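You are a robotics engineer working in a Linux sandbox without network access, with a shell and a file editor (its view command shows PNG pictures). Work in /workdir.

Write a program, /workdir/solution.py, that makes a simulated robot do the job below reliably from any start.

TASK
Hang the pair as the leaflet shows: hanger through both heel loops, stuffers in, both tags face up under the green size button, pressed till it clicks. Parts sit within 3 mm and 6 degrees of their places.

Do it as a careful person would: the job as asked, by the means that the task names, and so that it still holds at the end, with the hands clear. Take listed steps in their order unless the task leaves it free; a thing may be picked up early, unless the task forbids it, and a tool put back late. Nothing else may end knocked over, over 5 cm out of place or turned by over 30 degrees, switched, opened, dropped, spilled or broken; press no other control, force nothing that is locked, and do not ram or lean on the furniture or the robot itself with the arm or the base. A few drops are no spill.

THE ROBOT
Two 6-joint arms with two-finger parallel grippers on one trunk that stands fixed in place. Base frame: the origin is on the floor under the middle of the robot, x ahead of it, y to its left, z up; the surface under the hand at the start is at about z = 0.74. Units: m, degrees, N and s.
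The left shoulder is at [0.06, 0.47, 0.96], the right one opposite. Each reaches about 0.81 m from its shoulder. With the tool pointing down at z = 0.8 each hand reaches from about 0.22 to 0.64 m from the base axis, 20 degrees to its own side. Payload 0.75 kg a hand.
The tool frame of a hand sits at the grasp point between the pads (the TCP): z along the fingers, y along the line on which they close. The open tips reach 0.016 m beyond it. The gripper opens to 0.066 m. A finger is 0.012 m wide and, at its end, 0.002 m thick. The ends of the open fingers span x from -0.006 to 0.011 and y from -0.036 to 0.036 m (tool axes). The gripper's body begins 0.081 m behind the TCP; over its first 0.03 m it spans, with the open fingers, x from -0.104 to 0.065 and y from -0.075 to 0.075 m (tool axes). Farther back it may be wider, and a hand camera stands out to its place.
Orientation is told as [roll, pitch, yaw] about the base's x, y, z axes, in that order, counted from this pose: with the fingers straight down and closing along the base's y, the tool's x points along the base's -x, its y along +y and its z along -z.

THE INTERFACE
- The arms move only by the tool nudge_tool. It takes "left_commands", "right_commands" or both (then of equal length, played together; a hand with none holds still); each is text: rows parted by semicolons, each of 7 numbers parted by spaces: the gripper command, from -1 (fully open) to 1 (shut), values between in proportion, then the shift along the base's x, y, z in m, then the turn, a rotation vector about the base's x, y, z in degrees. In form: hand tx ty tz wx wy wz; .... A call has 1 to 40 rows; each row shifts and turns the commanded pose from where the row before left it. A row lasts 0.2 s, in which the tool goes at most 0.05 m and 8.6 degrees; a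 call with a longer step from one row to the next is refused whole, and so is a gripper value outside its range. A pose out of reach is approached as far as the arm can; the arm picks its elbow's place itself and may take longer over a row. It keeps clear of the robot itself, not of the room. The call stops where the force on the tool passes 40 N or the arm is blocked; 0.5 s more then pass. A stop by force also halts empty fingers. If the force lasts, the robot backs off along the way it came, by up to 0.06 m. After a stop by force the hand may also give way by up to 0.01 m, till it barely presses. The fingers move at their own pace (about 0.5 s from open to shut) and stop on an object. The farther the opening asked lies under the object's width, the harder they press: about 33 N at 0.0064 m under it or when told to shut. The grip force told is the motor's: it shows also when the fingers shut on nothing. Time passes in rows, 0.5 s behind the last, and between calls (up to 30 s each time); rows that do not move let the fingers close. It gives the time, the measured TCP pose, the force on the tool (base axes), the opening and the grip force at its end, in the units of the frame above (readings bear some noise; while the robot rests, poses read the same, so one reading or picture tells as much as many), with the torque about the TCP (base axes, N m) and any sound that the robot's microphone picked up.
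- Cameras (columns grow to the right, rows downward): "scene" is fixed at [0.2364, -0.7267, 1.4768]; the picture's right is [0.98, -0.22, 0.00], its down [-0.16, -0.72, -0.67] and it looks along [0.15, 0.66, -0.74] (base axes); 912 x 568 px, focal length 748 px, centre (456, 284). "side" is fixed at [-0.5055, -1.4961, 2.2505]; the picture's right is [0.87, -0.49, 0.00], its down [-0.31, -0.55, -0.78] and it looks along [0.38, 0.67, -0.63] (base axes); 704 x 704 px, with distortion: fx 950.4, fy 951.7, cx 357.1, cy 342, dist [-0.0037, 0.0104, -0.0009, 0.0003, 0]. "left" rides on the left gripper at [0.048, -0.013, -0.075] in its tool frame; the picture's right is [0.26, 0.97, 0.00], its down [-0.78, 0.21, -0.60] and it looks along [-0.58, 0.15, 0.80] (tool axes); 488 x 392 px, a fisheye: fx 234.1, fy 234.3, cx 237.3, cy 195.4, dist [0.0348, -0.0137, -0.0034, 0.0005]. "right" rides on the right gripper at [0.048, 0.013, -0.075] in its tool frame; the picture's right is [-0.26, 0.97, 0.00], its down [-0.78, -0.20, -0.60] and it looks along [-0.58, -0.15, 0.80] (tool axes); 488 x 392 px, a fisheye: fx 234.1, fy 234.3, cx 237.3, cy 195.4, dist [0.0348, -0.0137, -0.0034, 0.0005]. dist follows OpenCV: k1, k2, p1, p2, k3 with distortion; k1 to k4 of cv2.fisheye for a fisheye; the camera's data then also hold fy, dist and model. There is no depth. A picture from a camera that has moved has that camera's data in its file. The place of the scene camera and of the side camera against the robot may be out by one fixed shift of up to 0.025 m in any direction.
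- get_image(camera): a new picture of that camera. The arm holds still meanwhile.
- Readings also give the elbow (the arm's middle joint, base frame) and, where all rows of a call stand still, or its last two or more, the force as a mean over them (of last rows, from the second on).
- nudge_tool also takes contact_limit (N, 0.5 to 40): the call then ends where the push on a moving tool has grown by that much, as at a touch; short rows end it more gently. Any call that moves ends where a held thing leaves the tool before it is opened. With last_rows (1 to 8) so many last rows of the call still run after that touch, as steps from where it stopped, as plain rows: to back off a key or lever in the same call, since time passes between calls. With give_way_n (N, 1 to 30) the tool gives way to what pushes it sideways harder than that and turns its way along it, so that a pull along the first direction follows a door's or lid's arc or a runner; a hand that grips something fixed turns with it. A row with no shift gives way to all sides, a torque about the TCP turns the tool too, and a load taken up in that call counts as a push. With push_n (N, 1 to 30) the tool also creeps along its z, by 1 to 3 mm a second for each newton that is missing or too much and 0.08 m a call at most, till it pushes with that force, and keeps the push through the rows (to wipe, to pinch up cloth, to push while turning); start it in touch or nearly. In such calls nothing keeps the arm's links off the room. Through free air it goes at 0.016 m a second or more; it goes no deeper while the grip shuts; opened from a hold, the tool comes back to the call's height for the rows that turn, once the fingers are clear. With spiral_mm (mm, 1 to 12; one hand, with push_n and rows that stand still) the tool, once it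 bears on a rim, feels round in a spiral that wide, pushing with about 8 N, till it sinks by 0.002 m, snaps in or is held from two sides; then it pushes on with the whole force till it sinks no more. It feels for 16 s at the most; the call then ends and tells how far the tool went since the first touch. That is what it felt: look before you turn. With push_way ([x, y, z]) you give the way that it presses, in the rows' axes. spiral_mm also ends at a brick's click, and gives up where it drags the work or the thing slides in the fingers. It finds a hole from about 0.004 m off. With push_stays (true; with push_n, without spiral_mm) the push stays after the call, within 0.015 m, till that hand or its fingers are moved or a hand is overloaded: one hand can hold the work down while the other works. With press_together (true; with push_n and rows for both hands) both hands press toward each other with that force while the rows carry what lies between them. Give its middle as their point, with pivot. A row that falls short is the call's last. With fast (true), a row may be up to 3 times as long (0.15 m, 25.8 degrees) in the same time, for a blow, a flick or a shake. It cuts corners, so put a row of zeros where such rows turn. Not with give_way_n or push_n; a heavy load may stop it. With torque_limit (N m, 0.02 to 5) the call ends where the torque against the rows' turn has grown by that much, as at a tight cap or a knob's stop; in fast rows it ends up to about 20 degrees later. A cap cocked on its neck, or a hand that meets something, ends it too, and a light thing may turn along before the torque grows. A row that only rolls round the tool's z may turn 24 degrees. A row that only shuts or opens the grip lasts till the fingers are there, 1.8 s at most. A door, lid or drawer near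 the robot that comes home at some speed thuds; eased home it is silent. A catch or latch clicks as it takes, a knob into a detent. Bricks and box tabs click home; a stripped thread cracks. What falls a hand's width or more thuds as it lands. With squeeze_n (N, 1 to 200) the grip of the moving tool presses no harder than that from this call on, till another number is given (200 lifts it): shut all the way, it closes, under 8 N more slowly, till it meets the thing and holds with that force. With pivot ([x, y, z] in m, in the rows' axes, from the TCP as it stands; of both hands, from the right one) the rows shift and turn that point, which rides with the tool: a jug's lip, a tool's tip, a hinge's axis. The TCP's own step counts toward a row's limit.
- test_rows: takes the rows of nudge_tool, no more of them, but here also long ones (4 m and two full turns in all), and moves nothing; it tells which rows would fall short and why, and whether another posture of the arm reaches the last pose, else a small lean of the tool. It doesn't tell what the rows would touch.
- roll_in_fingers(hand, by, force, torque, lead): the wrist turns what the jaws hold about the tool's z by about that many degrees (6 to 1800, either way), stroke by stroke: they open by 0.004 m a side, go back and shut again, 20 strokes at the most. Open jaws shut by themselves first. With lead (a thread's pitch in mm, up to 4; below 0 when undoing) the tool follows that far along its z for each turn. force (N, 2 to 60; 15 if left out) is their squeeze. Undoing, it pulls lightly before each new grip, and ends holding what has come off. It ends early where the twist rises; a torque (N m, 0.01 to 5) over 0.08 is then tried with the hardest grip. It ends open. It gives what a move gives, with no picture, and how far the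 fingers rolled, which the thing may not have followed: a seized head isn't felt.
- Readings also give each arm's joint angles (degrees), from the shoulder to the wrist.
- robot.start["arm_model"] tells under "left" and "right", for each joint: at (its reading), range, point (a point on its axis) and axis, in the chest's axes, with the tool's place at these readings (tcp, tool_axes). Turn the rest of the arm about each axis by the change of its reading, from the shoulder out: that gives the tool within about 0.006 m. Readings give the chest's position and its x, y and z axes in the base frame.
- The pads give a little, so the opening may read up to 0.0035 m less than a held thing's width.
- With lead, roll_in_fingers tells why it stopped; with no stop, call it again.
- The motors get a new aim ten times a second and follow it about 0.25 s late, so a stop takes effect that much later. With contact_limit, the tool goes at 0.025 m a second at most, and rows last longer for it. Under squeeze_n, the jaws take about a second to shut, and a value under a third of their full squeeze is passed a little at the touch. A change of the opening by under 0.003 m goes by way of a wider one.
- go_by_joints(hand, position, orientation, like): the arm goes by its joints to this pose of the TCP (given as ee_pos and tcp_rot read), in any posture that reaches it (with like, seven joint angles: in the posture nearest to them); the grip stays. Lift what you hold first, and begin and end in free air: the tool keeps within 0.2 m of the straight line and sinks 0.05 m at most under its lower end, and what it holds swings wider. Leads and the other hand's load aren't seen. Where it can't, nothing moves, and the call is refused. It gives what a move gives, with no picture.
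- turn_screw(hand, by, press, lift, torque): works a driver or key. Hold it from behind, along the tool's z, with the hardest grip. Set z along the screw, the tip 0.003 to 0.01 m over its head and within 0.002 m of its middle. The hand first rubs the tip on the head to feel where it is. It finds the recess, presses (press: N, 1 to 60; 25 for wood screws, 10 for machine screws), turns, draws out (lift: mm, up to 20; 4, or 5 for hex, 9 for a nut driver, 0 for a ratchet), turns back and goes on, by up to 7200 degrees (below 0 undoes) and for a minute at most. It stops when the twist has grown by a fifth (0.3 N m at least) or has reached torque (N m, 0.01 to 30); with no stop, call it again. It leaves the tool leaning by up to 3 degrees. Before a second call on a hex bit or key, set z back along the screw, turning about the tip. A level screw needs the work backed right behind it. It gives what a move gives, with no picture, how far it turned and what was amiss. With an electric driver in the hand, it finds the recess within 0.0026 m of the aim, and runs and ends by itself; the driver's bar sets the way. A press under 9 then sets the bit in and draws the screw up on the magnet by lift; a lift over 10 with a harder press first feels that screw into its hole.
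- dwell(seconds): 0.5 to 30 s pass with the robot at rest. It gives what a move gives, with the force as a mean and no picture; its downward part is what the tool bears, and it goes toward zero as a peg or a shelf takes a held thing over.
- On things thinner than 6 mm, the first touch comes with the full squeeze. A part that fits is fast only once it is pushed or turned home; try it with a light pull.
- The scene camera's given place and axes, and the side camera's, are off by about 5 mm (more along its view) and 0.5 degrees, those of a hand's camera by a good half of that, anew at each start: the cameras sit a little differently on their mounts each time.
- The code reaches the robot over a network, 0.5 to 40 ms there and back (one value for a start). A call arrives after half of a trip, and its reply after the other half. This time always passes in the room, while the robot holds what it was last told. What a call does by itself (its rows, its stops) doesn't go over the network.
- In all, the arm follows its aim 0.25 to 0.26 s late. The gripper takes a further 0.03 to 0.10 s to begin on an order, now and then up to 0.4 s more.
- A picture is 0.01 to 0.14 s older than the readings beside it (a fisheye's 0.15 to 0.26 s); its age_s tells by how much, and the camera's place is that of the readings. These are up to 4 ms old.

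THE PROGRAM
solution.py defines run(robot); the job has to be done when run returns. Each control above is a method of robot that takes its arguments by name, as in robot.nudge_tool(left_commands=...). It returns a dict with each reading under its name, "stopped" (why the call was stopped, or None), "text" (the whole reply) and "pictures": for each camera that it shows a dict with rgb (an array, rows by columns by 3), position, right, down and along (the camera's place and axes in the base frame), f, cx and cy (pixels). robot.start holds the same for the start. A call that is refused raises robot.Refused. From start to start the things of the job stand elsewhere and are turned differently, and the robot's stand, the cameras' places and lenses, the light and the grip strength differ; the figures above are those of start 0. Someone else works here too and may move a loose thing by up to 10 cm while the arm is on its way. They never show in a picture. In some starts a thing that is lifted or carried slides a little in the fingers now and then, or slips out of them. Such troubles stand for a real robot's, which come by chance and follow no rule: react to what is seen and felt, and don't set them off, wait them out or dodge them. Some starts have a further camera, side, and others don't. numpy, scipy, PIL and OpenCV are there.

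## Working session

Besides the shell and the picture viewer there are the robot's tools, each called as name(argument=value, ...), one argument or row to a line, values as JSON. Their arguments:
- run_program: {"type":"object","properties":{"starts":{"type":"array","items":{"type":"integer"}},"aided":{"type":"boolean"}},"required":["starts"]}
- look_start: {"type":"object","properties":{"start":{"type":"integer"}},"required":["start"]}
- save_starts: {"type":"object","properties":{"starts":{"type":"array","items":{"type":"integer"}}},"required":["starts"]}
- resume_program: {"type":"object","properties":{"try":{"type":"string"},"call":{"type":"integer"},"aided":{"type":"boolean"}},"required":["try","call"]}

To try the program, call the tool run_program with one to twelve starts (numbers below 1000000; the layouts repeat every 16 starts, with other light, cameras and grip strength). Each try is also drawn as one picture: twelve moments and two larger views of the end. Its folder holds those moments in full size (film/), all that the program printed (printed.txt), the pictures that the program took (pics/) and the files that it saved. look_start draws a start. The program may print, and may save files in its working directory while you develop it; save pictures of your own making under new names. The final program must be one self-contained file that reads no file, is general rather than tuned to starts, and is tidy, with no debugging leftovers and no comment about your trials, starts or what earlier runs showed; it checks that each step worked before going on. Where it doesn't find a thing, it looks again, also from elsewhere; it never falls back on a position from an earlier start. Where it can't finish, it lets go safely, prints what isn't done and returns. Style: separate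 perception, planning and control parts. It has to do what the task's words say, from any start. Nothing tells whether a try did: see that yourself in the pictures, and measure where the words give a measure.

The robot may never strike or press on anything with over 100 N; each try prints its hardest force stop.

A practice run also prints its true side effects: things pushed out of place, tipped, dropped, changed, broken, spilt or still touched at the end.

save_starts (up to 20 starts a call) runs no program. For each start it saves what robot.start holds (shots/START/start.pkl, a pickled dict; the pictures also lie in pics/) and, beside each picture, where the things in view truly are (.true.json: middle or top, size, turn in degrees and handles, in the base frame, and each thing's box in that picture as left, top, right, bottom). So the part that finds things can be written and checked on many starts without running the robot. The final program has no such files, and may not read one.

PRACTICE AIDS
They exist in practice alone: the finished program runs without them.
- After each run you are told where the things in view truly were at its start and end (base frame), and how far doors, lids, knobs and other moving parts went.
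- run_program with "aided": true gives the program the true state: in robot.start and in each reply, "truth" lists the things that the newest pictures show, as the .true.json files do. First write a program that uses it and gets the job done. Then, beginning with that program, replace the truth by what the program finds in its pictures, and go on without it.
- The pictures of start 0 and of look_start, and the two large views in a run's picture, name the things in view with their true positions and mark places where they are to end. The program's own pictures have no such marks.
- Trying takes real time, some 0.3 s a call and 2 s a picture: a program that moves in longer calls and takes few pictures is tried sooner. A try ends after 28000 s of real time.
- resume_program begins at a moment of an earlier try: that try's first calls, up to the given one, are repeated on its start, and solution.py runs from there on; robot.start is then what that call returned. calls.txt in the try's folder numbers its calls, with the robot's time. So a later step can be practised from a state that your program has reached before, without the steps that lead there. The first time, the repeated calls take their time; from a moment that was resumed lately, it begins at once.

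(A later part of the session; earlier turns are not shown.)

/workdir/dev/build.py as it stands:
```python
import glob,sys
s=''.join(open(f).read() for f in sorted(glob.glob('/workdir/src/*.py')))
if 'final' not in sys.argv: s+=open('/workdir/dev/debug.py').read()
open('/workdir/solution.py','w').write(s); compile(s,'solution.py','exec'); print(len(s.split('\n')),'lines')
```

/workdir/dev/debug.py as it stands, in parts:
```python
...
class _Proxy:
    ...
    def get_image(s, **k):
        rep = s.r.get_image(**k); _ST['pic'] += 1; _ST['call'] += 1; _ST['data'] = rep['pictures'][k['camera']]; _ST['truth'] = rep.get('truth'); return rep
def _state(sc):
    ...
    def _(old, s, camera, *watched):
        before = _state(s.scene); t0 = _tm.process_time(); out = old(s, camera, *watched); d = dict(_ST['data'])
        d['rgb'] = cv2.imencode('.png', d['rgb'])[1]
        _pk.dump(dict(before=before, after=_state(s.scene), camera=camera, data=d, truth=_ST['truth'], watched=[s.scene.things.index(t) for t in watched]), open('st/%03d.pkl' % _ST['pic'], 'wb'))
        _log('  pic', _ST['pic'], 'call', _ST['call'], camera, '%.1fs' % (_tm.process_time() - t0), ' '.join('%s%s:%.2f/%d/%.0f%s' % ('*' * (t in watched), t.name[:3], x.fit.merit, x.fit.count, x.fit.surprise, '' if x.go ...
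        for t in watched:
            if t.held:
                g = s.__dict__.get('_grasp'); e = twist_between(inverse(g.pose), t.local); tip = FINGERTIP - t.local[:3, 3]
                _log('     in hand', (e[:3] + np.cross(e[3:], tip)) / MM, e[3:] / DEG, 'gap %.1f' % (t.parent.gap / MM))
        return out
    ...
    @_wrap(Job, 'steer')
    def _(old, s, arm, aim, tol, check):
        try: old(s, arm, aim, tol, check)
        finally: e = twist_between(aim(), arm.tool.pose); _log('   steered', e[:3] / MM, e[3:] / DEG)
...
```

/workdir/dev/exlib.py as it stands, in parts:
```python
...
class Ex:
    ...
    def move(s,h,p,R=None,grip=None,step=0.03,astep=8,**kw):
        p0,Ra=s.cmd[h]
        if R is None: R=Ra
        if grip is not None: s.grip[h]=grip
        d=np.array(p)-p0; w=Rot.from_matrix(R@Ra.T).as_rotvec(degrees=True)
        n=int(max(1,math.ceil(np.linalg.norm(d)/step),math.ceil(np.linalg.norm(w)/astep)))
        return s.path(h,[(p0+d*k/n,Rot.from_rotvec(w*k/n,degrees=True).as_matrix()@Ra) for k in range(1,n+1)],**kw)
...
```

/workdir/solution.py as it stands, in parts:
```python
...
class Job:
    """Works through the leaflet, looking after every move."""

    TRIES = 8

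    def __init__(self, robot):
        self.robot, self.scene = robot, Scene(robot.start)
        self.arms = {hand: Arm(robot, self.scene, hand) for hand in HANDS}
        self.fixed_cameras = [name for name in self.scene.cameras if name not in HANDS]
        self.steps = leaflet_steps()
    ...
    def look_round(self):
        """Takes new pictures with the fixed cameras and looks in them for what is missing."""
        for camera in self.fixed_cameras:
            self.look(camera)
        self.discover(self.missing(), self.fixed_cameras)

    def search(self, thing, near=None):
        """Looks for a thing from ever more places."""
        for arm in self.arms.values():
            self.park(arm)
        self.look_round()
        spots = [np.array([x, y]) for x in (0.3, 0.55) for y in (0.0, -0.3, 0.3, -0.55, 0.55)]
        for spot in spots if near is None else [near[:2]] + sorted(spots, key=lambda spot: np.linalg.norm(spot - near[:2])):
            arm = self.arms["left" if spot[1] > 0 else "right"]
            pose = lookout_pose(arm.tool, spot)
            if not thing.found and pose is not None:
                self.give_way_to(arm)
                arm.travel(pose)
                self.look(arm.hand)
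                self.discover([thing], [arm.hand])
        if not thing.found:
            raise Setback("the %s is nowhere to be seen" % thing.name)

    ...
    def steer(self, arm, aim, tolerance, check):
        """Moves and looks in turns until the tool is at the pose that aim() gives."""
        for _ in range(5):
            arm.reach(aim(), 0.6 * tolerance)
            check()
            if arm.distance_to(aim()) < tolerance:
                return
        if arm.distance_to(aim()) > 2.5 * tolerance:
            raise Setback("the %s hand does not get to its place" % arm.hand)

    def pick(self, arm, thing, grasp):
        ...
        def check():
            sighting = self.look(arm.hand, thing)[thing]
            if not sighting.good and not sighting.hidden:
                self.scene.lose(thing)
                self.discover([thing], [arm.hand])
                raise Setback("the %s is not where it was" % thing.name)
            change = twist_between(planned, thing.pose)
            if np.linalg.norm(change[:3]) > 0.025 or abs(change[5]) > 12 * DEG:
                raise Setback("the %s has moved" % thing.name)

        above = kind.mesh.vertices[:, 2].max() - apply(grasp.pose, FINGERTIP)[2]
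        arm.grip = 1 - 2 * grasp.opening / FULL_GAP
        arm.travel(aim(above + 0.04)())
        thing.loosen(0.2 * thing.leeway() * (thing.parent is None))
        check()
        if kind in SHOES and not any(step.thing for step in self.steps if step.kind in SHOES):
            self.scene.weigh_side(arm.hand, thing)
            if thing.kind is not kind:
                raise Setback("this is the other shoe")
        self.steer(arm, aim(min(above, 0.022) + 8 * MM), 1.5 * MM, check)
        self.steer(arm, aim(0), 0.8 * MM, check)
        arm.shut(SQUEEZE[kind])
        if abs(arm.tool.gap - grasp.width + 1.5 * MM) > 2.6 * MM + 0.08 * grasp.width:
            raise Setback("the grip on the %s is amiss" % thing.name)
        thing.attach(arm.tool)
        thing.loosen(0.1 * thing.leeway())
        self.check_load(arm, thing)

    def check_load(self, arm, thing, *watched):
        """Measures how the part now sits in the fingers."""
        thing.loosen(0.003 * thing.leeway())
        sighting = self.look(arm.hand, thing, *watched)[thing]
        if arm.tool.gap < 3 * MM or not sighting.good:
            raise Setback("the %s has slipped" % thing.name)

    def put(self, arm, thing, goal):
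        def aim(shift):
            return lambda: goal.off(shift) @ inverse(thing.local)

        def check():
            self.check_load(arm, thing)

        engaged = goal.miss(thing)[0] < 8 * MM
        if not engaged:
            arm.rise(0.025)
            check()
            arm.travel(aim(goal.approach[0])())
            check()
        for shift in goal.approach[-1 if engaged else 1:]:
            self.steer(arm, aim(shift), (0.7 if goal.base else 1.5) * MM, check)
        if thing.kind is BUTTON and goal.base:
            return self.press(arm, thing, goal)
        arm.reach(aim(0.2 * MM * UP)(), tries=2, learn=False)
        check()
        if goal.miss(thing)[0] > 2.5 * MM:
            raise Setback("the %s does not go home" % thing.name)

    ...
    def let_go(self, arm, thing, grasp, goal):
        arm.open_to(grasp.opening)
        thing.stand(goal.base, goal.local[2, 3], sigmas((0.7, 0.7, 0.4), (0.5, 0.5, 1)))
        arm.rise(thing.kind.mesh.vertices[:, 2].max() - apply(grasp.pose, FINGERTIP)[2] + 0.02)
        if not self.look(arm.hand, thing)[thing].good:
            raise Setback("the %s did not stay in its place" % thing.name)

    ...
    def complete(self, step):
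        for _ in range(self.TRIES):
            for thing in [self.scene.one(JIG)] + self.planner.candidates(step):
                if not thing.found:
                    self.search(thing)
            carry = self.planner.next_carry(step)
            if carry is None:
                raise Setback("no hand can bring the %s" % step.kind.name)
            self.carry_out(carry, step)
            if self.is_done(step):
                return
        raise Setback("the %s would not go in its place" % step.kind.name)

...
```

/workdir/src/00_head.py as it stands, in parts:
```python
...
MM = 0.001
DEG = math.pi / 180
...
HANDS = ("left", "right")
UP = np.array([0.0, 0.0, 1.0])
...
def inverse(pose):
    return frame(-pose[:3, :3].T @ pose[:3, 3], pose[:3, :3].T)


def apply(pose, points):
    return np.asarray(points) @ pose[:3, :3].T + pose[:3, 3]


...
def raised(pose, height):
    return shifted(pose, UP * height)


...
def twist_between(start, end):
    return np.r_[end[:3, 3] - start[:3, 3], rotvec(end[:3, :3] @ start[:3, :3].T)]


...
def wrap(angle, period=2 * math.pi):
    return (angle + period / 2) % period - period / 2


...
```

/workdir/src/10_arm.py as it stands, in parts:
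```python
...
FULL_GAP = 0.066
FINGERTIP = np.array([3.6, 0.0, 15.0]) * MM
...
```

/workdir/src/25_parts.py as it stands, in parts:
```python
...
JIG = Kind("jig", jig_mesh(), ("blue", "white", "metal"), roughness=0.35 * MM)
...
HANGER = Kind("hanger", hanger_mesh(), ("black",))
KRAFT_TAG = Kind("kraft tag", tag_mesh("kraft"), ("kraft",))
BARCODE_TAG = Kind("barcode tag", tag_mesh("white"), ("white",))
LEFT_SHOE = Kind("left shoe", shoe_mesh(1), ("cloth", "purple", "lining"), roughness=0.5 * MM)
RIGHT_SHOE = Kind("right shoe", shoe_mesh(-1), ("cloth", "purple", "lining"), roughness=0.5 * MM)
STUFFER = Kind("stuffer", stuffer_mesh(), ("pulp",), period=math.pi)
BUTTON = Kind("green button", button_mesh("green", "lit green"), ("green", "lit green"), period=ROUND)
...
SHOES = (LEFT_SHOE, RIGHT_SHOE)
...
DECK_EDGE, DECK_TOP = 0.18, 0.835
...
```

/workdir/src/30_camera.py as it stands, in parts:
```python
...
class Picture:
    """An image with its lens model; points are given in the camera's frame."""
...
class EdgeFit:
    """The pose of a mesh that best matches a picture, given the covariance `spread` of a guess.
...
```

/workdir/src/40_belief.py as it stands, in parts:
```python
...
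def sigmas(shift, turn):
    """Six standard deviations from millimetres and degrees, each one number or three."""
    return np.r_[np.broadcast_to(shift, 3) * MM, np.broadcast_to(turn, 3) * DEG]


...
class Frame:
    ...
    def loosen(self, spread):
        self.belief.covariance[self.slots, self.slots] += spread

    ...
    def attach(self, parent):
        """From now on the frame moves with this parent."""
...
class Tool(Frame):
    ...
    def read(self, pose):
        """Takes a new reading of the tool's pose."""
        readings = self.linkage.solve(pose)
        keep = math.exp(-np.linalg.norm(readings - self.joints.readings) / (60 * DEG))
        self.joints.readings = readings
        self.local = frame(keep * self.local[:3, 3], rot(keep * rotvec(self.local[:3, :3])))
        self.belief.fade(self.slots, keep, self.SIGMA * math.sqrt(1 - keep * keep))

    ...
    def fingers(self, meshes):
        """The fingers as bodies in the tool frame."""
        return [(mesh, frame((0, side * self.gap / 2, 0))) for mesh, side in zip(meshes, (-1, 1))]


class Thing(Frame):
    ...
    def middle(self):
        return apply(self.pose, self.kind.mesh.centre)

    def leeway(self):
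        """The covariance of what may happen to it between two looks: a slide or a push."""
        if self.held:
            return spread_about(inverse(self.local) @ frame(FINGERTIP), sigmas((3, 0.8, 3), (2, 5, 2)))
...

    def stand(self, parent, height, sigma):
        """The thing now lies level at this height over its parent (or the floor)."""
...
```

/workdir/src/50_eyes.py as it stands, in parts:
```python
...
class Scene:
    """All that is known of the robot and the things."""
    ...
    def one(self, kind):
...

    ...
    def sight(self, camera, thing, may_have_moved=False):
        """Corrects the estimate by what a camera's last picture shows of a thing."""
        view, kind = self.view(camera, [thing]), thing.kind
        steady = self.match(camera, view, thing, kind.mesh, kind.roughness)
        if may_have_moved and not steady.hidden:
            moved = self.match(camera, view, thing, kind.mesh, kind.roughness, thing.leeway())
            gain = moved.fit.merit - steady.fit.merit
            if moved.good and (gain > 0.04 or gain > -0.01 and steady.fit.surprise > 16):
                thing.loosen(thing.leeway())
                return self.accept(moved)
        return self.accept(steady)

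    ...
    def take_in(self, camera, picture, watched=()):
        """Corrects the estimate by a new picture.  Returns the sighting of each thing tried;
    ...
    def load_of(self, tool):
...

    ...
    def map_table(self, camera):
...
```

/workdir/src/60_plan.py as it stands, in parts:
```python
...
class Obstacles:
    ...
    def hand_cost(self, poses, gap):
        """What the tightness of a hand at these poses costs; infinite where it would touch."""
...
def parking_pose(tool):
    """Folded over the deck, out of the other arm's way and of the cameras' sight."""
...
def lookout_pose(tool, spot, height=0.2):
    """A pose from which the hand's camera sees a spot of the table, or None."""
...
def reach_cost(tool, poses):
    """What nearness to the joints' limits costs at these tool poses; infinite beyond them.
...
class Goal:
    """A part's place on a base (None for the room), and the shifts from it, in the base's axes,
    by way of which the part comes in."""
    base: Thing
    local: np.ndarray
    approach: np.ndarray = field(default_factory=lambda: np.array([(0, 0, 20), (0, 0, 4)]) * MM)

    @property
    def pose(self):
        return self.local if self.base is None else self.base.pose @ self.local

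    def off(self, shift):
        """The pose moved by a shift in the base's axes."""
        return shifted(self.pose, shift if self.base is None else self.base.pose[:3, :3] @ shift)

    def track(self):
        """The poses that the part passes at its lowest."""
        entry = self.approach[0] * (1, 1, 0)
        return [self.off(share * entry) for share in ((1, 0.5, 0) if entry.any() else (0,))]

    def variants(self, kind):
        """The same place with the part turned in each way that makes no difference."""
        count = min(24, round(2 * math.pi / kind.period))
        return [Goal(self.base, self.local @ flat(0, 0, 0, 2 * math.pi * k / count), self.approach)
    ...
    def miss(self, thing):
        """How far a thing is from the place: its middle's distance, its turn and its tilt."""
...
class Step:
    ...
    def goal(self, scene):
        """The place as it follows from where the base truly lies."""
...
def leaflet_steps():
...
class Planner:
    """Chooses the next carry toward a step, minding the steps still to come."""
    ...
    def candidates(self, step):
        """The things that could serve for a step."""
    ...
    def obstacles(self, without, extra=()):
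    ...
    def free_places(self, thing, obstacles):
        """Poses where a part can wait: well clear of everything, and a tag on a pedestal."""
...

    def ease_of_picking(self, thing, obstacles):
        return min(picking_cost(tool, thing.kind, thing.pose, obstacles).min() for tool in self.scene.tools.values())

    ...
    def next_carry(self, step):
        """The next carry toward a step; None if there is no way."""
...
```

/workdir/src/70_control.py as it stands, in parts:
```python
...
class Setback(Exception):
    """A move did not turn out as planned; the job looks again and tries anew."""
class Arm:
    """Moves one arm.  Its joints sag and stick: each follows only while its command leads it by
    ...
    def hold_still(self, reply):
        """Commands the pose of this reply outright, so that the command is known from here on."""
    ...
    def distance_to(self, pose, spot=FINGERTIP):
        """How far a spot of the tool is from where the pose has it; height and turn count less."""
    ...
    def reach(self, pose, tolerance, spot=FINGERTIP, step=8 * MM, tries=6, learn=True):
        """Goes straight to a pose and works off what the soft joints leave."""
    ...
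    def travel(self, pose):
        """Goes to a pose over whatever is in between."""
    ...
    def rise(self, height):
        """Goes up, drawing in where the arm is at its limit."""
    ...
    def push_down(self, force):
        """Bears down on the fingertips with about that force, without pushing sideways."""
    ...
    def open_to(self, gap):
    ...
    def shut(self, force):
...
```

```bash
cd /workdir; for s in 1 8; do grep -E "reach|creep|POSE|END|TEXT" runs/015_start$s/log.txt | cut -c1-100 | awk '{printf "%s | ", $0} /creep/{print ""}' | sed 's/ *[0-9.]* reach//g; s/calls//g'; echo; done; sed -n '/POSE/,$p' runs/015_start8/log.txt | grep -v reach | sed -n 22,62p | cut -c8-230
```

```text
  28.4 POSE [-38.55  11.16 105.62   6.66  68.43 -41.89] | 0  2 0.65 | 1  0 0.46 | 2  3 0.66 | 3  3 0.42 | 4  1 0.52 | 5  2 0.50 | 6  1 0.23 | 7  2 0.72 | 8  1 0.40 |   49.3 creep [ 0.11 -0.1   0.11] | 
  62.4 POSE [39.86 38.   62.45 -3.28 49.01 29.82] | 0  1 0.76 | 1  6 0.97 | 2  6 0.76 | 3  3 0.36 | 4  6 1.18 | 5  4 0.61 | 6  1 0.78 | 7  5 0.74 | 8  6 1.08 |  109.9 creep [-0.1 -0.2  0.1] | 
 116.5 POSE [ 39.01  -6.18 122.5   -4.51  63.9  -70.24] | 0  3 0.54 | 1  1 0.44 | 2  1 0.33 | 3  1 0.66 | 4  1 0.35 | 5  2 0.53 | 6  1 0.52 | 7  2 0.70 | 8  1 0.32 |  135.4 creep [-0.1  -0.19 -0.1 ] | 

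  32.4 POSE [-39.21  11.23 105.34   4.56  66.58 -38.24] | 0  2 0.77 | 1  3 0.69 | 2  3 0.40 | 3  6 0.83 | 4  6 1.18 | 5  1 0.73 | 6  0 0.57 | 7  1 0.52 | 8  0 0.74 |   61.5 creep [ 0.1 -0.1  0.2] | 
  75.9 POSE [40.47 38.97 62.04 -8.05 49.9  26.49] | 0  3 0.70 | 1  2 0.78 | 2  6 1.78 | 3  2 0.41 | 4  1 0.59 | 5  6 1.16 | 6  3 0.67 | 7  6 0.76 | 8  6 0.98 |  120.0 creep [-0.5  -0.53 -1.22] | 
 129.5 POSE [ 39.72  -4.44 121.43  -9.31  65.36 -73.01] | 0  1 0.66 | 1  1 0.65 | 2  2 0.59 | 3  4 0.45 | 4  1 0.31 | 5  3 0.31 | 6  1 0.75 | 7  1 0.44 | 8  1 0.49 |  150.8 creep [-0.1  0.   0.1] | 

    mv l n2 9.6mm err [ 0.6 -0.4 -0.1] [-0.1 -0.   0. ] dq [-0.06  0.94  0.69 -0.28 -1.74  0.07] qe [ 0.04  0.08 -0.11 -0.06 -0.04  0.07] trim [-0.3   0.03 -0.15  0.07] F [5.1, -5.6, -1.0]
    mv l n1 0.6mm err [-0.1  0.1  0.2] [ 0.1 -0.1 -0.1] dq [ 0.05  0.    0.   -0.16  0.16 -0.11] qe [-0.07 -0.06  0.05  0.16 -0.   -0.11] trim [-0.3   0.03 -0.15  0.07] F [2.7, -2.1, -1.6]
creep [ 0.1 -0.1  0.2]
    mv l n18 299.8mm err [0.2 0.1 1.9] [-0.3  0.   0.2] dq [-9.   -9.    9.   -4.91  9.    9.  ] qe [ 0.14 -0.27 -0.16 -0.1   0.13 -0.05] trim [-0.18  0.05 -0.11  0.12] F [2.0, -7.0, 3.2]
    mv r n38 497.2mm err [-0.4 -0.8 -2.2] [-0.1  0.1  0. ] dq [-9.    9.   -9.   -7.97 -9.    9.  ] qe [-0.04 -0.03  0.45  0.02 -0.32 -0.08] trim [-0.12 -0.   -0.03 -0.01] F [-2.5, -1.5, -3.2]
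POSE [40.47 38.97 62.04 -8.05 49.9  26.49]
    mv r n5 27.8mm err [1.2 0.5 2.5] [ 0.  -0.4  0.1] dq [ 0.01  1.59  2.62 -0.3  -4.31  0.53] qe [-0.01 -0.04 -0.31 -0.13  0.05 -0.13] trim [-0.12  0.03 -0.01  0.09] F [-1.5, -1.2, -1.8]
    mv r n1 2.8mm err [-0.5 -0.   1.2] [ 0.1 -0.   0.1] dq [0.01 0.17 0.   0.18 0.33 0.08] qe [-0.01 -0.22  0.18  0.18 -0.05 -0.18] trim [-0.09  0.03  0.09  0.09] F [-4.2, -3.7, -1.6]
    mv r n1 1.3mm err [ 0.4 -0.  -1. ] [-0.1  0.   0.2] dq [ 0.01  0.14  0.   -0.2  -0.17  0.21] qe [-0.04  0.18 -0.17  0.09  0.08 -0.31] trim [-0.11  0.03  0.01  0.09] F [-9.6, -7.9, -3.7]
    mv r n1 0.8mm err [0.6 0.9 0.1] [ 0.2 -0.4 -0.1] dq [-0.14  0.    0.    0.53 -0.26 -0.82] qe [ 0.09 -0.04  0.22 -0.32 -0.63  0.33] trim [-0.11  0.03  0.01  0.09] F [10.2, 9.0, 1.1]
    mv r n1 1.4mm err [ 0.4  0.1 -0.2] [ 0.3  0.1 -0.2] dq [-0.18 -0.13  0.    0.66  0.4  -0.63] qe [-0.06  0.03  0.02  0.19 -0.18  0.12] trim [-0.13  0.03  0.    0.09] F [-3.3, -2.9, -3.2]
    mv r n1 1.3mm err [ 1.  -0.1  0.5] [ 0.2 -0.2 -0.1] dq [ 0.08  0.    0.   -0.43 -0.35 -0.34] qe [-0.07 -0.04  0.09 -0.04 -0.36  0.07] trim [-0.13  0.03  0.    0.09] F [3.5, 1.7, -1.1]
    mv r n1 1.1mm err [1.  0.  0.2] [ 0.1 -0.3 -0.1] dq [ 0.05  0.    0.    0.06  0.24 -0.09] qe [-0.02 -0.01  0.08 -0.22 -0.37  0.14] trim [-0.13  0.03  0.    0.09] F [13.4, 11.3, 1.3]
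    mv r n1 1.1mm err [-0.3 -1.  -0.4] [-0.3  0.3 -0. ] dq [ 0.04  0.    0.    0.09  0.25 -0.02] qe [-0.04  0.06 -0.17 -0.03  0.52 -0.05] trim [-0.13  0.03  0.    0.09] F [-9.2, -7.5, -2.5]
    mv r n1 1.2mm err [0.8 0.3 1.2] [ 0.1 -0.2 -0.1] dq [ 0.03  0.    0.    0.09 -0.28 -0.01] qe [ 0.01 -0.05 -0.06 -0.16 -0.15  0.21] trim [-0.13  0.03  0.    0.09] F [7.4, 6.0, -0.4]
    mv r n1 1.0mm err [-0.2  1.   0.8] [ 0.1  0.1 -0.1] dq [-0.09  0.    0.    0.5   0.27 -0.52] qe [ 0.08  0.05 -0.25  0.03  0.2   0.16] trim [-0.13  0.03  0.    0.09] F [-10.9, -8.6, -4.2]
    mv r n1 1.9mm err [-0.3 -0.6 -2.2] [-0.3  0.3  0.1] dq [ 0.03  0.16  0.   -0.44  0.05  0.21] qe [-0.03  0.23 -0.12  0.03  0.3  -0.19] trim [-0.16  0.03 -0.1   0.09] F [2.6, 0.8, -1.0]
    mv r n1 3.0mm err [0.7 0.1 0. ] [ 0.2 -0.1 -0.3] dq [ 0.21 -0.24  0.   -0.36  0.03  0.76] qe [-0.03  0.03  0.   -0.01 -0.22  0.28] trim [-0.17  0.03 -0.1   0.09] F [11.6, 8.6, 0.4]
    mv r n1 0.8mm err [-0.1 -0.1  0.5] [-0.   0.2  0.2] dq [ 0.07  0.    0.   -0.13  0.2  -0.15] qe [-0.07  0.02 -0.19  0.3   0.3  -0.39] trim [-0.17  0.03 -0.1   0.09] F [4.0, 4.1, -0.8]
    mv r n1 1.4mm err [-0.2  0.4 -0.6] [0.  0.1 0.2] dq [ 0.03 -0.15  0.   -0.26  0.3   0.34] qe [-0.02  0.09 -0.06  0.27  0.04 -0.33] trim [-0.21  0.03 -0.12  0.09] F [11.3, 10.1, 0.3]
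    mv r n2 11.6mm err [ 0.3 -1.1  1.7] [-0.  -0.3  0. ] dq [ 0.06  0.39  1.59 -0.59 -2.    1.44] qe [-0.06 -0.33  0.34 -0.18 -0.21 -0.03] trim [-0.17 -0.    0.03 -0.01] F [-3.3, -3.2, -3.2]
    mv r n1 2.0mm err [ 0.4 -0.5  1.9] [ 0.1 -0.1  0. ] dq [ 0.05  0.19  0.    0.13 -0.2   0.09] qe [-0.06 -0.2   0.05 -0.01  0.   -0.1 ] trim [-0.14 -0.    0.12 -0.01] F [0.1, -0.4, -2.1]
    mv r n1 2.0mm err [ 0.2 -0.4  1.7] [-0.   0.1 -0.1] dq [ 0.06  0.18  0.    0.   -0.06  0.1 ] qe [-0.05 -0.1  -0.19  0.07  0.35 -0.05] trim [-0.13 -0.    0.17 -0.01] F [5.1, 2.7, 0.2]
    mv r n1 1.8mm err [ 0.5 -0.6 -0.2] [-0.  -0.  -0.1] dq [ 0.05  0.17  0.   -0.04 -0.12  0.02] qe [-0.05  0.01  0.03 -0.12 -0.05  0.13] trim [-0.13 -0.    0.16 -0.01] F [-2.7, -1.5, -0.5]
    mv r n1 0.8mm err [0.5 0.3 1.9] [ 0.  -0.2 -0.2] dq [ 0.07  0.    0.   -0.   -0.   -0.01] qe [ 0.05 -0.07 -0.18 -0.25  0.1   0.34] trim [-0.13 -0.    0.16 -0.01] F [-6.3, -6.0, -3.2]
    mv r n1 0.9mm err [0.2 0.7 0.6] [-0.  -0.2  0.2] dq [-0.21  0.    0.    0.98  0.2  -1.02] qe [ 0.05  0.03 -0.12 -0.06 -0.02 -0.19] trim [-0.13 -0.    0.16 -0.01] F [-6.1, -7.0, -3.4]
    mv r n1 1.6mm err [-0.2 -0.  -3.4] [-0.   0.3 -0.1] dq [ 0.24  0.19  0.   -1.34 -0.32  0.88] qe [-0.04  0.33 -0.05  0.24 -0.02 -0.06] trim [-0.17 -0.    0.01 -0.01] F [7.9, 6.7, -0.2]
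    mv r n1 3.3mm err [ 0.8 -0.1 -1.7] [ 0.  -0.1  0. ] dq [ 0.04 -0.31  0.   -0.26  0.08  0.08] qe [-0.06  0.19  0.02 -0.03 -0.3  -0.02] trim [-0.26 -0.   -0.01 -0.01] F [14.2, 13.5, 0.2]
    mv r n1 1.9mm err [-0.  0. -0.] [-0.1 -0.1 -0.1] dq [ 0.06 -0.19  0.    0.02  0.27  0.03] qe [ 0.06 -0.    0.02 -0.27 -0.02  0.31] trim [-0.26 -0.   -0.01 -0.01] F [-4.4, -4.0, -3.9]
    mv r n1 1.0mm err [-0.2  0.7  0.5] [ 0.2  0.1 -0.2] dq [ 0.1   0.    0.   -0.85 -0.09  0.03] qe [ 0.06  0.02 -0.12  0.    0.08  0.33] trim [-0.26 -0.   -0.01 -0.01] F [1.9, 0.4, -2.6]
    mv r n1 0.8mm err [-0.7  1.2  0.2] [ 0.1 -0.1  0.1] dq [-0.09  0.    0.    0.14  0.1  -0.46] qe [ 0.12 -0.04  0.07 -0.01 -0.14  0.05] trim [-0.26 -0.   -0.01 -0.01] F [0.7, 1.0, -2.3]
    mv r n1 1.4mm err [-0.7  0.9  0.3] [ 0.  -0.1  0.2] dq [-0.14  0.    0.    0.07  0.07 -0.11] qe [ 0.1  -0.07  0.08  0.03 -0.11 -0.08] trim [-0.26 -0.   -0.01 -0.01] F [7.9, 6.3, -0.2]
    mv r n1 1.2mm err [-0.3  1.3  0.4] [ 0.1 -0.1  0. ] dq [-0.14  0.    0.    0.14  0.02 -0.07] qe [ 0.12  0.02 -0.06 -0.07 -0.13  0.17] trim [-0.26 -0.   -0.01 -0.01] F [-6.1, -4.8, -3.2]
    mv r n1 1.4mm err [0.1 1.1 1.6] [ 0.2 -0.2  0.1] dq [-0.12  0.    0.    0.09  0.2  -0.19] qe [ 0.05 -0.06 -0.12  0.06 -0.05 -0.09] trim [-0.26 -0.   -0.01 -0.01] F [8.8, 7.6, 1.7]
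    mv r n1 1.3mm err [-0.4  0.4 -0.1] [0.  0.1 0.1] dq [-0.19  0.    0.    0.58  0.26 -0.5 ] qe [ 0.03  0.03 -0.07  0.12  0.1  -0.09] trim [-0.26 -0.   -0.01 -0.01] F [6.0, 6.1, -0.4]
    mv r n1 1.3mm err [ 0.8 -0.8  0.3] [-0.1 -0.1  0.3] dq [ 0.22  0.    0.   -0.76 -0.28  0.99] qe [-0.13 -0.02  0.    0.12 -0.04 -0.5 ] trim [-0.26 -0.   -0.01 -0.01] F [0.2, 0.1, -1.2]
    mv r n1 1.7mm err [-0.5  0.2 -0.1] [-0.3  0.  -0.2] dq [ 0.27  0.14  0.   -0.76 -0.03  1.1 ] qe [ 0.15  0.09 -0.19 -0.45  0.37  0.48] trim [-0.27 -0.   -0.05 -0.01] F [-10.6, -8.4, -4.0]
    mv r n1 0.6mm err [0.2 0.9 1.8] [ 0.1 -0.1 -0.1] dq [-0.14  0.    0.    0.39 -0.12 -0.42] qe [ 0.06 -0.03 -0.25 -0.04  0.17  0.15] trim [-0.27 -0.   -0.05 -0.01] F [-1.9, -2.7, -2.0]
    mv r n1 1.1mm err [ 0.9 -0.6  0.3] [ 0.  -0.1  0.1] dq [-0.23  0.    0.    0.87  0.19 -0.93] qe [-0.11 -0.02  0.03  0.03 -0.14 -0.25] trim [-0.27 -0.   -0.05 -0.01] F [-3.4, -2.9, -2.1]
    mv r n1 1.9mm err [-0.4 -0.4 -0.2] [-0.  0.  0.] dq [ 0.27  0.13  0.   -0.71  0.05  0.87] qe [-0.01 -0.09  0.21  0.04 -0.1  -0.05] trim [-0.26 -0.   -0.01 -0.01] F [2.2, 1.1, -2.5]
    mv r n1 0.6mm err [-0.1 -0.1 -0.5] [ 0. -0. -0.] dq [ 0.    0.    0.   -0.05 -0.16  0.08] qe [ 0.   -0.02  0.16 -0.05 -0.18  0.09] trim [-0.26 -0.   -0.01 -0.01] F [15.4, 12.4, 0.0]
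```

```bash
cd /workdir
python - <<'E'
p='/workdir/src/50_eyes.py'; s=open(p).read()
s=s.replace('''    @property
    def hidden(self):
        return self.fit.count < EdgeFit.FEWEST
''','''    @property
    def hidden(self):
        return self.fit.count < EdgeFit.FEWEST

    @property
    def refuted(self):
        """Whether much of the thing should show, and does not."""
        return self.fit.score + 1.2 / math.sqrt(self.fit.count + 1) < 0.36
''')
s=s.replace('''        if may_have_moved and not steady.hidden:
''','''        if may_have_moved and not steady.hidden or steady.refuted and thing.kind is not JIG:
''')
open(p,'w').write(s)
p='/workdir/src/60_plan.py'; s=open(p).read()
s=s.replace('''    def ease_of_picking(self''','''    def placing_cost(self, thing, poses):
        """What it costs to bring a held thing to each of these poses, as it sits in the fingers."""
        hands = np.array(poses) @ inverse(thing.local)
        return reach_cost(thing.parent, hands) + self.obstacles([]).hand_cost(hands, thing.parent.gap + 0.01)

    def resting_place(self, thing):
        """The handiest free place for putting down a held thing, or None."""
        places = self.free_places(thing, self.obstacles([]))
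        costs = (reach_cost(thing.parent, places @ inverse(thing.local))
                 + 5 * np.linalg.norm(places[:, :3, 3] - thing.pose[:3, 3], axis=1))
        places, costs = (array[np.argsort(costs)[:60]] for array in (places, costs))
        costs = costs + self.placing_cost(thing, places) if len(places) else costs
        return Goal(None, places[np.argmin(costs)]) if np.isfinite(costs).any() else None

    def ease_of_picking(self''')
open(p,'w').write(s)
E
cat > src/80_job.py <<'E'
# ======================================================================================
# Control: the job
# ======================================================================================

SQUEEZE = {HANGER: 25, LEFT_SHOE: 25, RIGHT_SHOE: 25, STUFFER: 12, KRAFT_TAG: 4, BARCODE_TAG: 4, BUTTON: 25}
HEEL_LOOP = np.array([0, 0, 73]) * MM


class Job:
    """Works through the leaflet, looking after every move."""

    MOST_TRIES = 10

    def __init__(self, robot):
        self.robot, self.scene = robot, Scene(robot.start)
        self.arms = {hand: Arm(robot, self.scene, hand) for hand in HANDS}
        self.fixed_cameras = [name for name in self.scene.cameras if name not in HANDS]
        self.steps = leaflet_steps()
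        self.planner = Planner(self.scene, self.steps)
        self.clicked = False

    # ---- looking ----

    def look(self, camera, *watched):
        """Takes a picture.  A loose thing that is gone from its place is looked for in it."""
        picture = Picture(self.robot.get_image(camera=camera)["pictures"][camera])
        sightings = self.scene.take_in(camera, picture, watched)
        placed = [step.thing for step in self.steps] + [self.scene.one(JIG)]
        for thing, sighting in sightings.items():
            if sighting.refuted and thing.found and not thing.held and thing not in placed:
                self.discover([thing], [camera])
        return sightings

    def missing(self):
        return [thing for thing in self.scene.things if not thing.found and (thing.parent is None or thing.parent.found)]

    def discover(self, things, cameras):
        for thing in things:
            if self.scene.discover(thing, cameras) and thing.kind in SHOES:
                for camera in cameras:
                    self.weigh_side(camera, thing)

    def weigh_side(self, camera, shoe):
        if not any(step.thing for step in self.steps if step.kind in SHOES):
            self.scene.weigh_side(camera, shoe)

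    def survey(self):
        cameras = self.fixed_cameras + list(HANDS)
        for camera in cameras:
            self.scene.take_in(camera, Picture(self.robot.start["pictures"][camera]))
        self.discover(self.missing(), cameras)
        for camera in cameras:
            self.scene.map_table(camera)
        for arm in self.arms.values():
            arm.hold_still(self.robot.start)
            self.park(arm)
        self.look_round()
        for camera in self.fixed_cameras:
            self.scene.map_table(camera)

    def look_round(self):
        """Takes new pictures with the fixed cameras and looks in them for what is missing."""
        for camera in self.fixed_cameras:
            self.look(camera)
        self.discover(self.missing(), self.fixed_cameras)

    def search(self, thing):
        """Looks for a thing from ever more places, first where it was last seen."""
        last = thing.middle[:2]
        spots = [np.array([x, y]) for x in (0.3, 0.55) for y in (0.0, -0.3, 0.3, -0.55, 0.55)]
        for arm in self.arms.values():
            self.park(arm)
        self.look_round()
        for spot in [last] + sorted(spots, key=lambda spot: np.linalg.norm(spot - last)):
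            arm = self.arms["left" if spot[1] > 0 else "right"]
            pose = lookout_pose(arm.tool, spot)
            if not thing.found and pose is not None and spot[0] > DECK_EDGE:
                self.give_way_to(arm)
                arm.travel(pose)
                self.look(arm.hand)
                self.discover(self.missing(), [arm.hand])
        if not thing.found:
            raise Setback("the %s is nowhere to be seen" % thing.name)

    # ---- moving ----

    def park(self, arm):
        if arm.distance_to(parking_pose(arm.tool)) > 0.04:
            arm.travel(parking_pose(arm.tool))

    def give_way_to(self, arm):
        for other in self.arms.values():
            if other is not arm:
                self.park(other)

    def steer(self, arm, aim, tolerance, check, spot=FINGERTIP):
        """Moves and looks in turns until the tool is at the pose that aim() gives."""
        for _ in range(4):
            arm.reach(aim(), 0.8 * tolerance, spot)
            check()
            if arm.distance_to(aim(), spot) < tolerance:
                return
        if arm.distance_to(aim(), spot) > 2 * tolerance:
            raise Setback("the %s hand does not get to its place" % arm.hand)

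    # ---- picking ----

    def pick(self, arm, thing, grasp):
        kind, planned = thing.kind, {other: other.pose for other in self.scene.things if other.found}

        def aim(height):
            return lambda: raised(thing.pose @ grasp.pose, height)

        def check():
            sighting = self.look(arm.hand, thing)[thing]
            for other, pose in planned.items():
                change = twist_between(pose, other.pose)
                if not other.found or np.linalg.norm(change[:3]) > 0.025 or abs(wrap(change[5], other.kind.period)) > 15 * DEG:
                    raise Setback("the %s has moved" % other.name)
            if not sighting.good and not sighting.hidden:
                self.discover([thing], [arm.hand])
                raise Setback("the %s is not where it was" % thing.name)

        above = apply(thing.pose, kind.hull)[:, 2].max() - apply(thing.pose @ grasp.pose, FINGERTIP)[2]
        arm.grip = 1 - 2 * grasp.opening / FULL_GAP
        arm.travel(aim(above + 0.04)())
        thing.loosen(0.2 * thing.leeway() * (thing.parent is None))
        check()
        if kind in SHOES:
            self.weigh_side(arm.hand, thing)
            if thing.kind is not kind:
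                raise Setback("this is the other shoe")
        self.steer(arm, aim(min(above, 0.022) + 8 * MM), 1.8 * MM, check)
        self.steer(arm, aim(0), 1.1 * MM, check)
        arm.shut(SQUEEZE[kind])
        if abs(arm.tool.gap - grasp.width + 1.5 * MM) > 2.6 * MM + 0.08 * grasp.width:
            arm.open_to(grasp.opening)
            raise Setback("the grip on the %s is amiss" % thing.name)
        thing.attach(arm.tool)
        thing.loosen(0.1 * thing.leeway())
        self.check_load(arm, thing)

    def check_load(self, arm, thing):
        """Measures how the part now sits in the fingers."""
        thing.loosen(0.003 * thing.leeway())
        sighting = self.look(arm.hand, thing)[thing]
        if arm.tool.gap < 3 * MM or not sighting.good:
            raise Setback("the %s has slipped" % thing.name)

    # ---- placing ----

    def put(self, arm, thing, goal):
        spot = apply(thing.local, HEEL_LOOP * (thing.kind in SHOES))

        def aim(shift):
            return lambda: goal.off(shift) @ inverse(thing.local)

        def check():
            self.check_load(arm, thing)

        engaged = goal.base and goal.miss(thing)[0] < 8 * MM
        if not engaged:
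            arm.rise(0.025)
            check()
            arm.travel(aim(goal.approach[0])())
            check()
        for shift in goal.approach[-1 if engaged else 1:]:
            self.steer(arm, aim(shift), (1.0 if goal.base else 1.8) * MM, check, spot)
        if thing.kind is BUTTON and goal.base:
            return self.press(arm, thing, goal)
        arm.reach(aim(-0.5 * MM * UP)(), 0.8 * MM, apply(thing.local, thing.kind.mesh.centre), tries=3, learn=False)
        check()
        if goal.miss(thing)[0] > 3 * MM:
            raise Setback("the %s does not go home" % thing.name)

    def press(self, arm, thing, goal):
        arm.heard = ""
        arm.reach(goal.pose @ inverse(thing.local), MM, tries=2, learn=False)
        for force in range(5, 36, 5):
            if "click" in arm.heard:
                break
            arm.push_down(force)
        self.clicked = "click" in arm.heard
        arm.push_down(0)

    def let_go(self, arm, thing, grasp, goal):
        arm.open_to(grasp.opening)
        thing.stand(goal.base, goal.local[2, 3], sigmas((0.7, 0.7, 0.4), (0.5, 0.5, 1)))
        arm.rise(apply(thing.pose, thing.kind.hull)[:, 2].max() - apply(arm.tool.pose, FINGERTIP)[2] + 0.02)
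        if not self.look(arm.hand, thing)[thing].good:
            raise Setback("the %s did not stay in its place" % thing.name)

    def carry_out(self, carry, step):
        arm = self.arms[carry.tool.hand]
        self.give_way_to(arm)
        self.pick(arm, carry.thing, carry.grasp)
        self.put(arm, carry.thing, carry.goal)
        if carry.final:
            step.thing = carry.thing
        self.let_go(arm, carry.thing, carry.grasp, carry.goal)

    def recover(self):
        """Gets the hands clear after a setback."""
        for arm in self.arms.values():
            if self.scene.load_of(arm.tool):
                raise RuntimeError("setback with a load")
            if arm.distance_to(parking_pose(arm.tool)) > 0.04:
                arm.rise(0.04)

    # ---- the steps ----

    def is_done(self, step):
        if step.thing is None or not step.thing.found:
            return False
        distance, turn, tilt = step.goal(self.scene).miss(step.thing)
        return distance < 2 * MM and max(turn, tilt) < 3.5 * DEG and (step.kind is not BUTTON or self.clicked)

    def advance(self, step):
        """Makes one carry toward a step."""
        self.look("scene")
        for thing in [self.scene.one(JIG)] + self.planner.candidates(step):
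            if not thing.found:
                self.search(thing)
        carry = self.planner.next_carry(step)
        if carry is None:
            raise Setback("no hand can bring the %s" % step.kind.name)
        self.carry_out(carry, step)

    def do(self):
        self.survey()
        for step in self.steps:
            for _ in range(self.MOST_TRIES):
                try:
                    self.advance(step)
                except Setback:
                    self.recover()
                if self.is_done(step):
                    break
            else:
                raise RuntimeError("step failed")
        for arm in self.arms.values():
            self.park(arm)


def run(robot):
    Job(robot).do()
E
python - <<'E'
p='/workdir/dev/debug.py'; s=open(p).read()
s=s.replace('''    def _(old, s, arm, aim, tol, check):
        try: old(s, arm, aim, tol, check)''','''    def _(old, s, arm, aim, *a):
        try: old(s, arm, aim, *a)''')
s=s.replace("'' if x.good else '!') for t, x in out.items()))","'' if x.good else '!!' if x.refuted else '!') for t, x in out.items() if x.fit.count or t in watched))")
open(p,'w').write(s)
E
python dev/build.py
```

```text
2251 lines
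```

run_program(
  starts=[0,1,8],
  aided=true,
)

```text
start 0: the program ran to its end; ended at 455 s after 206 calls; force stops 0; side effects: hang stuffer0 is still touched; picture: runs/016_start0/film.png
truly, at the start (base frame, m): studded hanger middle [0.297, 0.316, 0.771], turned -97.0 degrees; kraft tag middle [0.294, 0.216, 0.763], turned -97.0 degrees; barcode tag middle [0.285, 0.152, 0.763], turned -97.0 degrees; light blue trainer middle [0.358, -0.362, 0.782], turned 13.0 degrees; pulp stuffer middle [0.355, -0.174, 0.772], turned 108.0 degrees; light blue trainer middle [0.47, 0.087, 0.782], turned 1.0 degrees; pulp stuffer middle [0.251, -0.248, 0.772], turned -116.0 degrees; green size button middle [0.201, 0.334, 0.748], turned -103.0 degrees; shoe strap middle [0.47, 0.096, 0.802], turned to -0.0 degrees (shut 0.0, open 110.0); yellow size button middle [0.42, 0.22, 0.748], turned -90.0 degrees; tag rest middle [0.298, 0.251, 0.751], turned -97.0 degrees; red size button middle [0.46, 0.28, 0.748], turned -90.0 degrees; shoe strap middle [0.356, -0.353, 0.802], turned to -0.0 degrees (shut 0.0, open 110.0); leaflet middle [0.714, -0.053, 0.873], turned -82.0 degrees
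truly, at the end (base frame, m): studded hanger middle [0.306, -0.051, 0.819], turned -88.0 degrees; kraft tag middle [0.294, 0.216, 0.763], turned -97.0 degrees; barcode tag middle [0.285, 0.152, 0.763], turned -97.0 degrees; light blue trainer middle [0.433, -0.006, 0.782], turned -89.0 degrees; pulp stuffer middle [0.4, -0.006, 0.845], turned 90.0 degrees; light blue trainer middle [0.433, -0.093, 0.782], turned -89.0 degrees; pulp stuffer middle [0.251, -0.248, 0.772], turned -116.0 degrees; shoe strap middle [0.443, -0.006, 0.802], turned to -0.0 degrees (shut 0.0, open 110.0); shoe strap middle [0.442, -0.093, 0.802], turned to -0.0 degrees (shut 0.0, open 110.0); yellow size button middle [0.42, 0.22, 0.748], turned -90.0 degrees; tag rest middle [0.298, 0.251, 0.751], turned -97.0 degrees; leaflet middle [0.714, -0.053, 0.873], turned -82.0 degrees; red size button middle [0.46, 0.28, 0.748], turned -90.0 degrees
truly, parts that move: shoe strap turns from 0 (shut) to 110 (open) degrees: -0 at the start, -0 to -0 on the way, -0 at the end; shoe strap turns from 0 (shut) to 110 (open) degrees: -0 at the start, -0 to -0 on the way, -0 at the end; shoe strap turns from 0 (shut) to 110 (open) degrees: -0 at the start, -0 to -0 on the way, -0 at the end; shoe strap turns from 0 (shut) to 110 (open) degrees: -0 at the start, -0 to -0 on the way, -0 at the end; shoe strap turns from 0 (shut) to 110 (open) degrees: -0 at the start, -0 to -0 on the way, -0 at the end; shoe strap turns from 0 (shut) to 110 (open) degrees: -0 at the start, -0 to -0 on the way, -0 at the end; shoe strap turns from 0 (shut) to 110 (open) degrees: -0 at the start, -0 to -0 on the way, -0 at the end; shoe strap turns from 0 (shut) to 110 (open) degrees: -0 at the start, -0 to -0 on the way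, -0 at the end
~~~^^^^^^^^^^^^^^^
  File "solution.py", line 2172, in run
    Job(robot).do()
    ~~~~~~~~~~~~~^^
  File "solution.py", line 2162, in do
    self.recover()
    ~~~~~~~~~~~~^^
  File "solution.py", line 2132, in recover
    raise RuntimeError("setback with a load")
RuntimeError: setback with a load

start 1: the program ran to its end; ended at 323 s after 213 calls; force stops 0; side effects: hang stuffer1 is still touched; picture: runs/016_start1/film.png
truly, at the start (base frame, m): studded hanger middle [0.352, 0.294, 0.771], turned -81.0 degrees; kraft tag middle [0.377, 0.196, 0.763], turned -81.0 degrees; barcode tag middle [0.388, 0.132, 0.763], turned -81.0 degrees; light blue trainer middle [0.434, -0.474, 0.782], turned -94.0 degrees; pulp stuffer middle [0.261, -0.169, 0.772], turned 27.0 degrees; light blue trainer middle [0.401, -0.258, 0.782], turned -164.0 degrees; pulp stuffer middle [0.601, -0.306, 0.772], turned 46.0 degrees; green size button middle [0.263, 0.268, 0.748], turned 163.0 degrees; shoe strap middle [0.403, -0.268, 0.802], turned to -0.0 degrees (shut 0.0, open 110.0); tag rest middle [0.372, 0.231, 0.751], turned -81.0 degrees; yellow size button middle [0.47, 0.22, 0.748], turned -90.0 degrees; shoe strap middle [0.443, -0.474, 0.802], turned to -0.0 degrees (shut 0.0, open 110.0); red size button middle [0.51, 0.28, 0.748], turned -90.0 degrees; leaflet middle [0.721, 0.06, 0.873], turned -74.0 degrees
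truly, at the end (base frame, m): studded hanger middle [0.356, -0.051, 0.819], turned -88.0 degrees; kraft tag middle [0.377, 0.196, 0.763], turned -81.0 degrees; barcode tag middle [0.388, 0.132, 0.763], turned -81.0 degrees; light blue trainer middle [0.483, -0.006, 0.782], turned -89.0 degrees; pulp stuffer middle [0.261, -0.169, 0.772], turned 27.0 degrees; light blue trainer middle [0.482, -0.095, 0.782], turned -89.0 degrees; pulp stuffer middle [0.45, -0.007, 0.795], turned 91.0 degrees; green size button middle [0.263, 0.268, 0.748], turned 163.0 degrees; shoe strap middle [0.493, -0.005, 0.802], turned to -0.0 degrees (shut 0.0, open 110.0); shoe strap middle [0.491, -0.095, 0.802], turned to -0.0 degrees (shut 0.0, open 110.0); yellow size button middle [0.47, 0.22, 0.748], turned -90.0 degrees; tag rest middle [0.372, 0.231, 0.751], turned -81.0 degrees; leaflet middle [0.721, 0.06, 0.873], turned -74.0 degrees; red size button middle [0.51, 0.28, 0.748], turned -90.0 degrees
truly, parts that move: shoe strap turns from 0 (shut) to 110 (open) degrees: -0 at the start, -0 to -0 on the way, -0 at the end; shoe strap turns from 0 (shut) to 110 (open) degrees: -0 at the start, -0 to -0 on the way, -0 at the end; shoe strap turns from 0 (shut) to 110 (open) degrees: -0 at the start, -0 to -0 on the way, -0 at the end; shoe strap turns from 0 (shut) to 110 (open) degrees: -0 at the start, -0 to -0 on the way, -0 at the end; shoe strap turns from 0 (shut) to 110 (open) degrees: -0 at the start, -0 to -0 on the way, -0 at the end; shoe strap turns from 0 (shut) to 110 (open) degrees: -0 at the start, -0 to -0 on the way, -0 at the end; shoe strap turns from 0 (shut) to 110 (open) degrees: -0 at the start, -0 to -0 on the way, -0 at the end; shoe strap turns from 0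 (shut) to 110 (open) degrees: -0 at the start, -0 to -0 on the way, -0 at the end
~~~^^^^^^^^^^^^^^^
  File "solution.py", line 2172, in run
    Job(robot).do()
    ~~~~~~~~~~~~~^^
  File "solution.py", line 2162, in do
    self.recover()
    ~~~~~~~~~~~~^^
  File "solution.py", line 2132, in recover
    raise RuntimeError("setback with a load")
RuntimeError: setback with a load

start 8: the program ran to its end; ended at 99 s after 61 calls; force stops 1, the hardest at 40 N; side effects: hang hanger is still touched; picture: runs/016_start8/film.png
truly, at the start (base frame, m): studded hanger middle [0.33, 0.369, 0.771], turned -88.0 degrees; kraft tag middle [0.342, 0.27, 0.763], turned -88.0 degrees; barcode tag middle [0.344, 0.205, 0.763], turned -88.0 degrees; light blue trainer middle [0.527, -0.42, 0.782], turned -2.0 degrees; pulp stuffer middle [0.44, -0.185, 0.772], turned -142.0 degrees; light blue trainer middle [0.267, -0.192, 0.782], turned -150.0 degrees; pulp stuffer middle [0.447, -0.394, 0.772], turned 60.0 degrees; green size button middle [0.306, 0.126, 0.748], turned -69.0 degrees; shoe strap middle [0.272, -0.2, 0.802], turned to -0.0 degrees (shut 0.0, open 110.0); yellow size button middle [0.42, 0.22, 0.748], turned -90.0 degrees; tag rest middle [0.341, 0.305, 0.751], turned -88.0 degrees; red size button middle [0.46, 0.28, 0.748], turned -90.0 degrees; shoe strap middle [0.527, -0.411, 0.802], turned to -0.0 degrees (shut 0.0, open 110.0); leaflet middle [0.7, -0.082, 0.873], turned -97.0 degrees
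truly, at the end (base frame, m): studded hanger middle [0.306, -0.048, 0.824], turned -93.0 degrees; kraft tag middle [0.342, 0.27, 0.763], turned -88.0 degrees; barcode tag middle [0.344, 0.205, 0.763], turned -88.0 degrees; light blue trainer middle [0.527, -0.42, 0.782], turned -2.0 degrees; pulp stuffer middle [0.44, -0.185, 0.772], turned -142.0 degrees; light blue trainer middle [0.267, -0.192, 0.782], turned -150.0 degrees; pulp stuffer middle [0.447, -0.394, 0.772], turned 60.0 degrees; green size button middle [0.306, 0.126, 0.748], turned -69.0 degrees; shoe strap middle [0.272, -0.2, 0.802], turned to -0.0 degrees (shut 0.0, open 110.0); tag rest middle [0.341, 0.305, 0.751], turned -88.0 degrees; leaflet middle [0.7, -0.082, 0.873], turned -97.0 degrees; shoe strap middle [0.527, -0.411, 0.802], turned to -0.0 degrees (shut 0.0, open 110.0)
truly, parts that move: shoe strap turns from 0 (shut) to 110 (open) degrees: -0 at the start, -0 to -0 on the way, -0 at the end; shoe strap turns from 0 (shut) to 110 (open) degrees: -0 at the start, -0 to -0 on the way, -0 at the end; shoe strap turns from 0 (shut) to 110 (open) degrees: -0 at the start, -0 to -0 on the way, -0 at the end
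~~~^^^^^^^^^^^^^^^
  File "solution.py", line 2172, in run
    Job(robot).do()
    ~~~~~~~~~~~~~^^
  File "solution.py", line 2162, in do
    self.recover()
    ~~~~~~~~~~~~^^
  File "solution.py", line 2132, in recover
    raise RuntimeError("setback with a load")
RuntimeError: setback with a load
```

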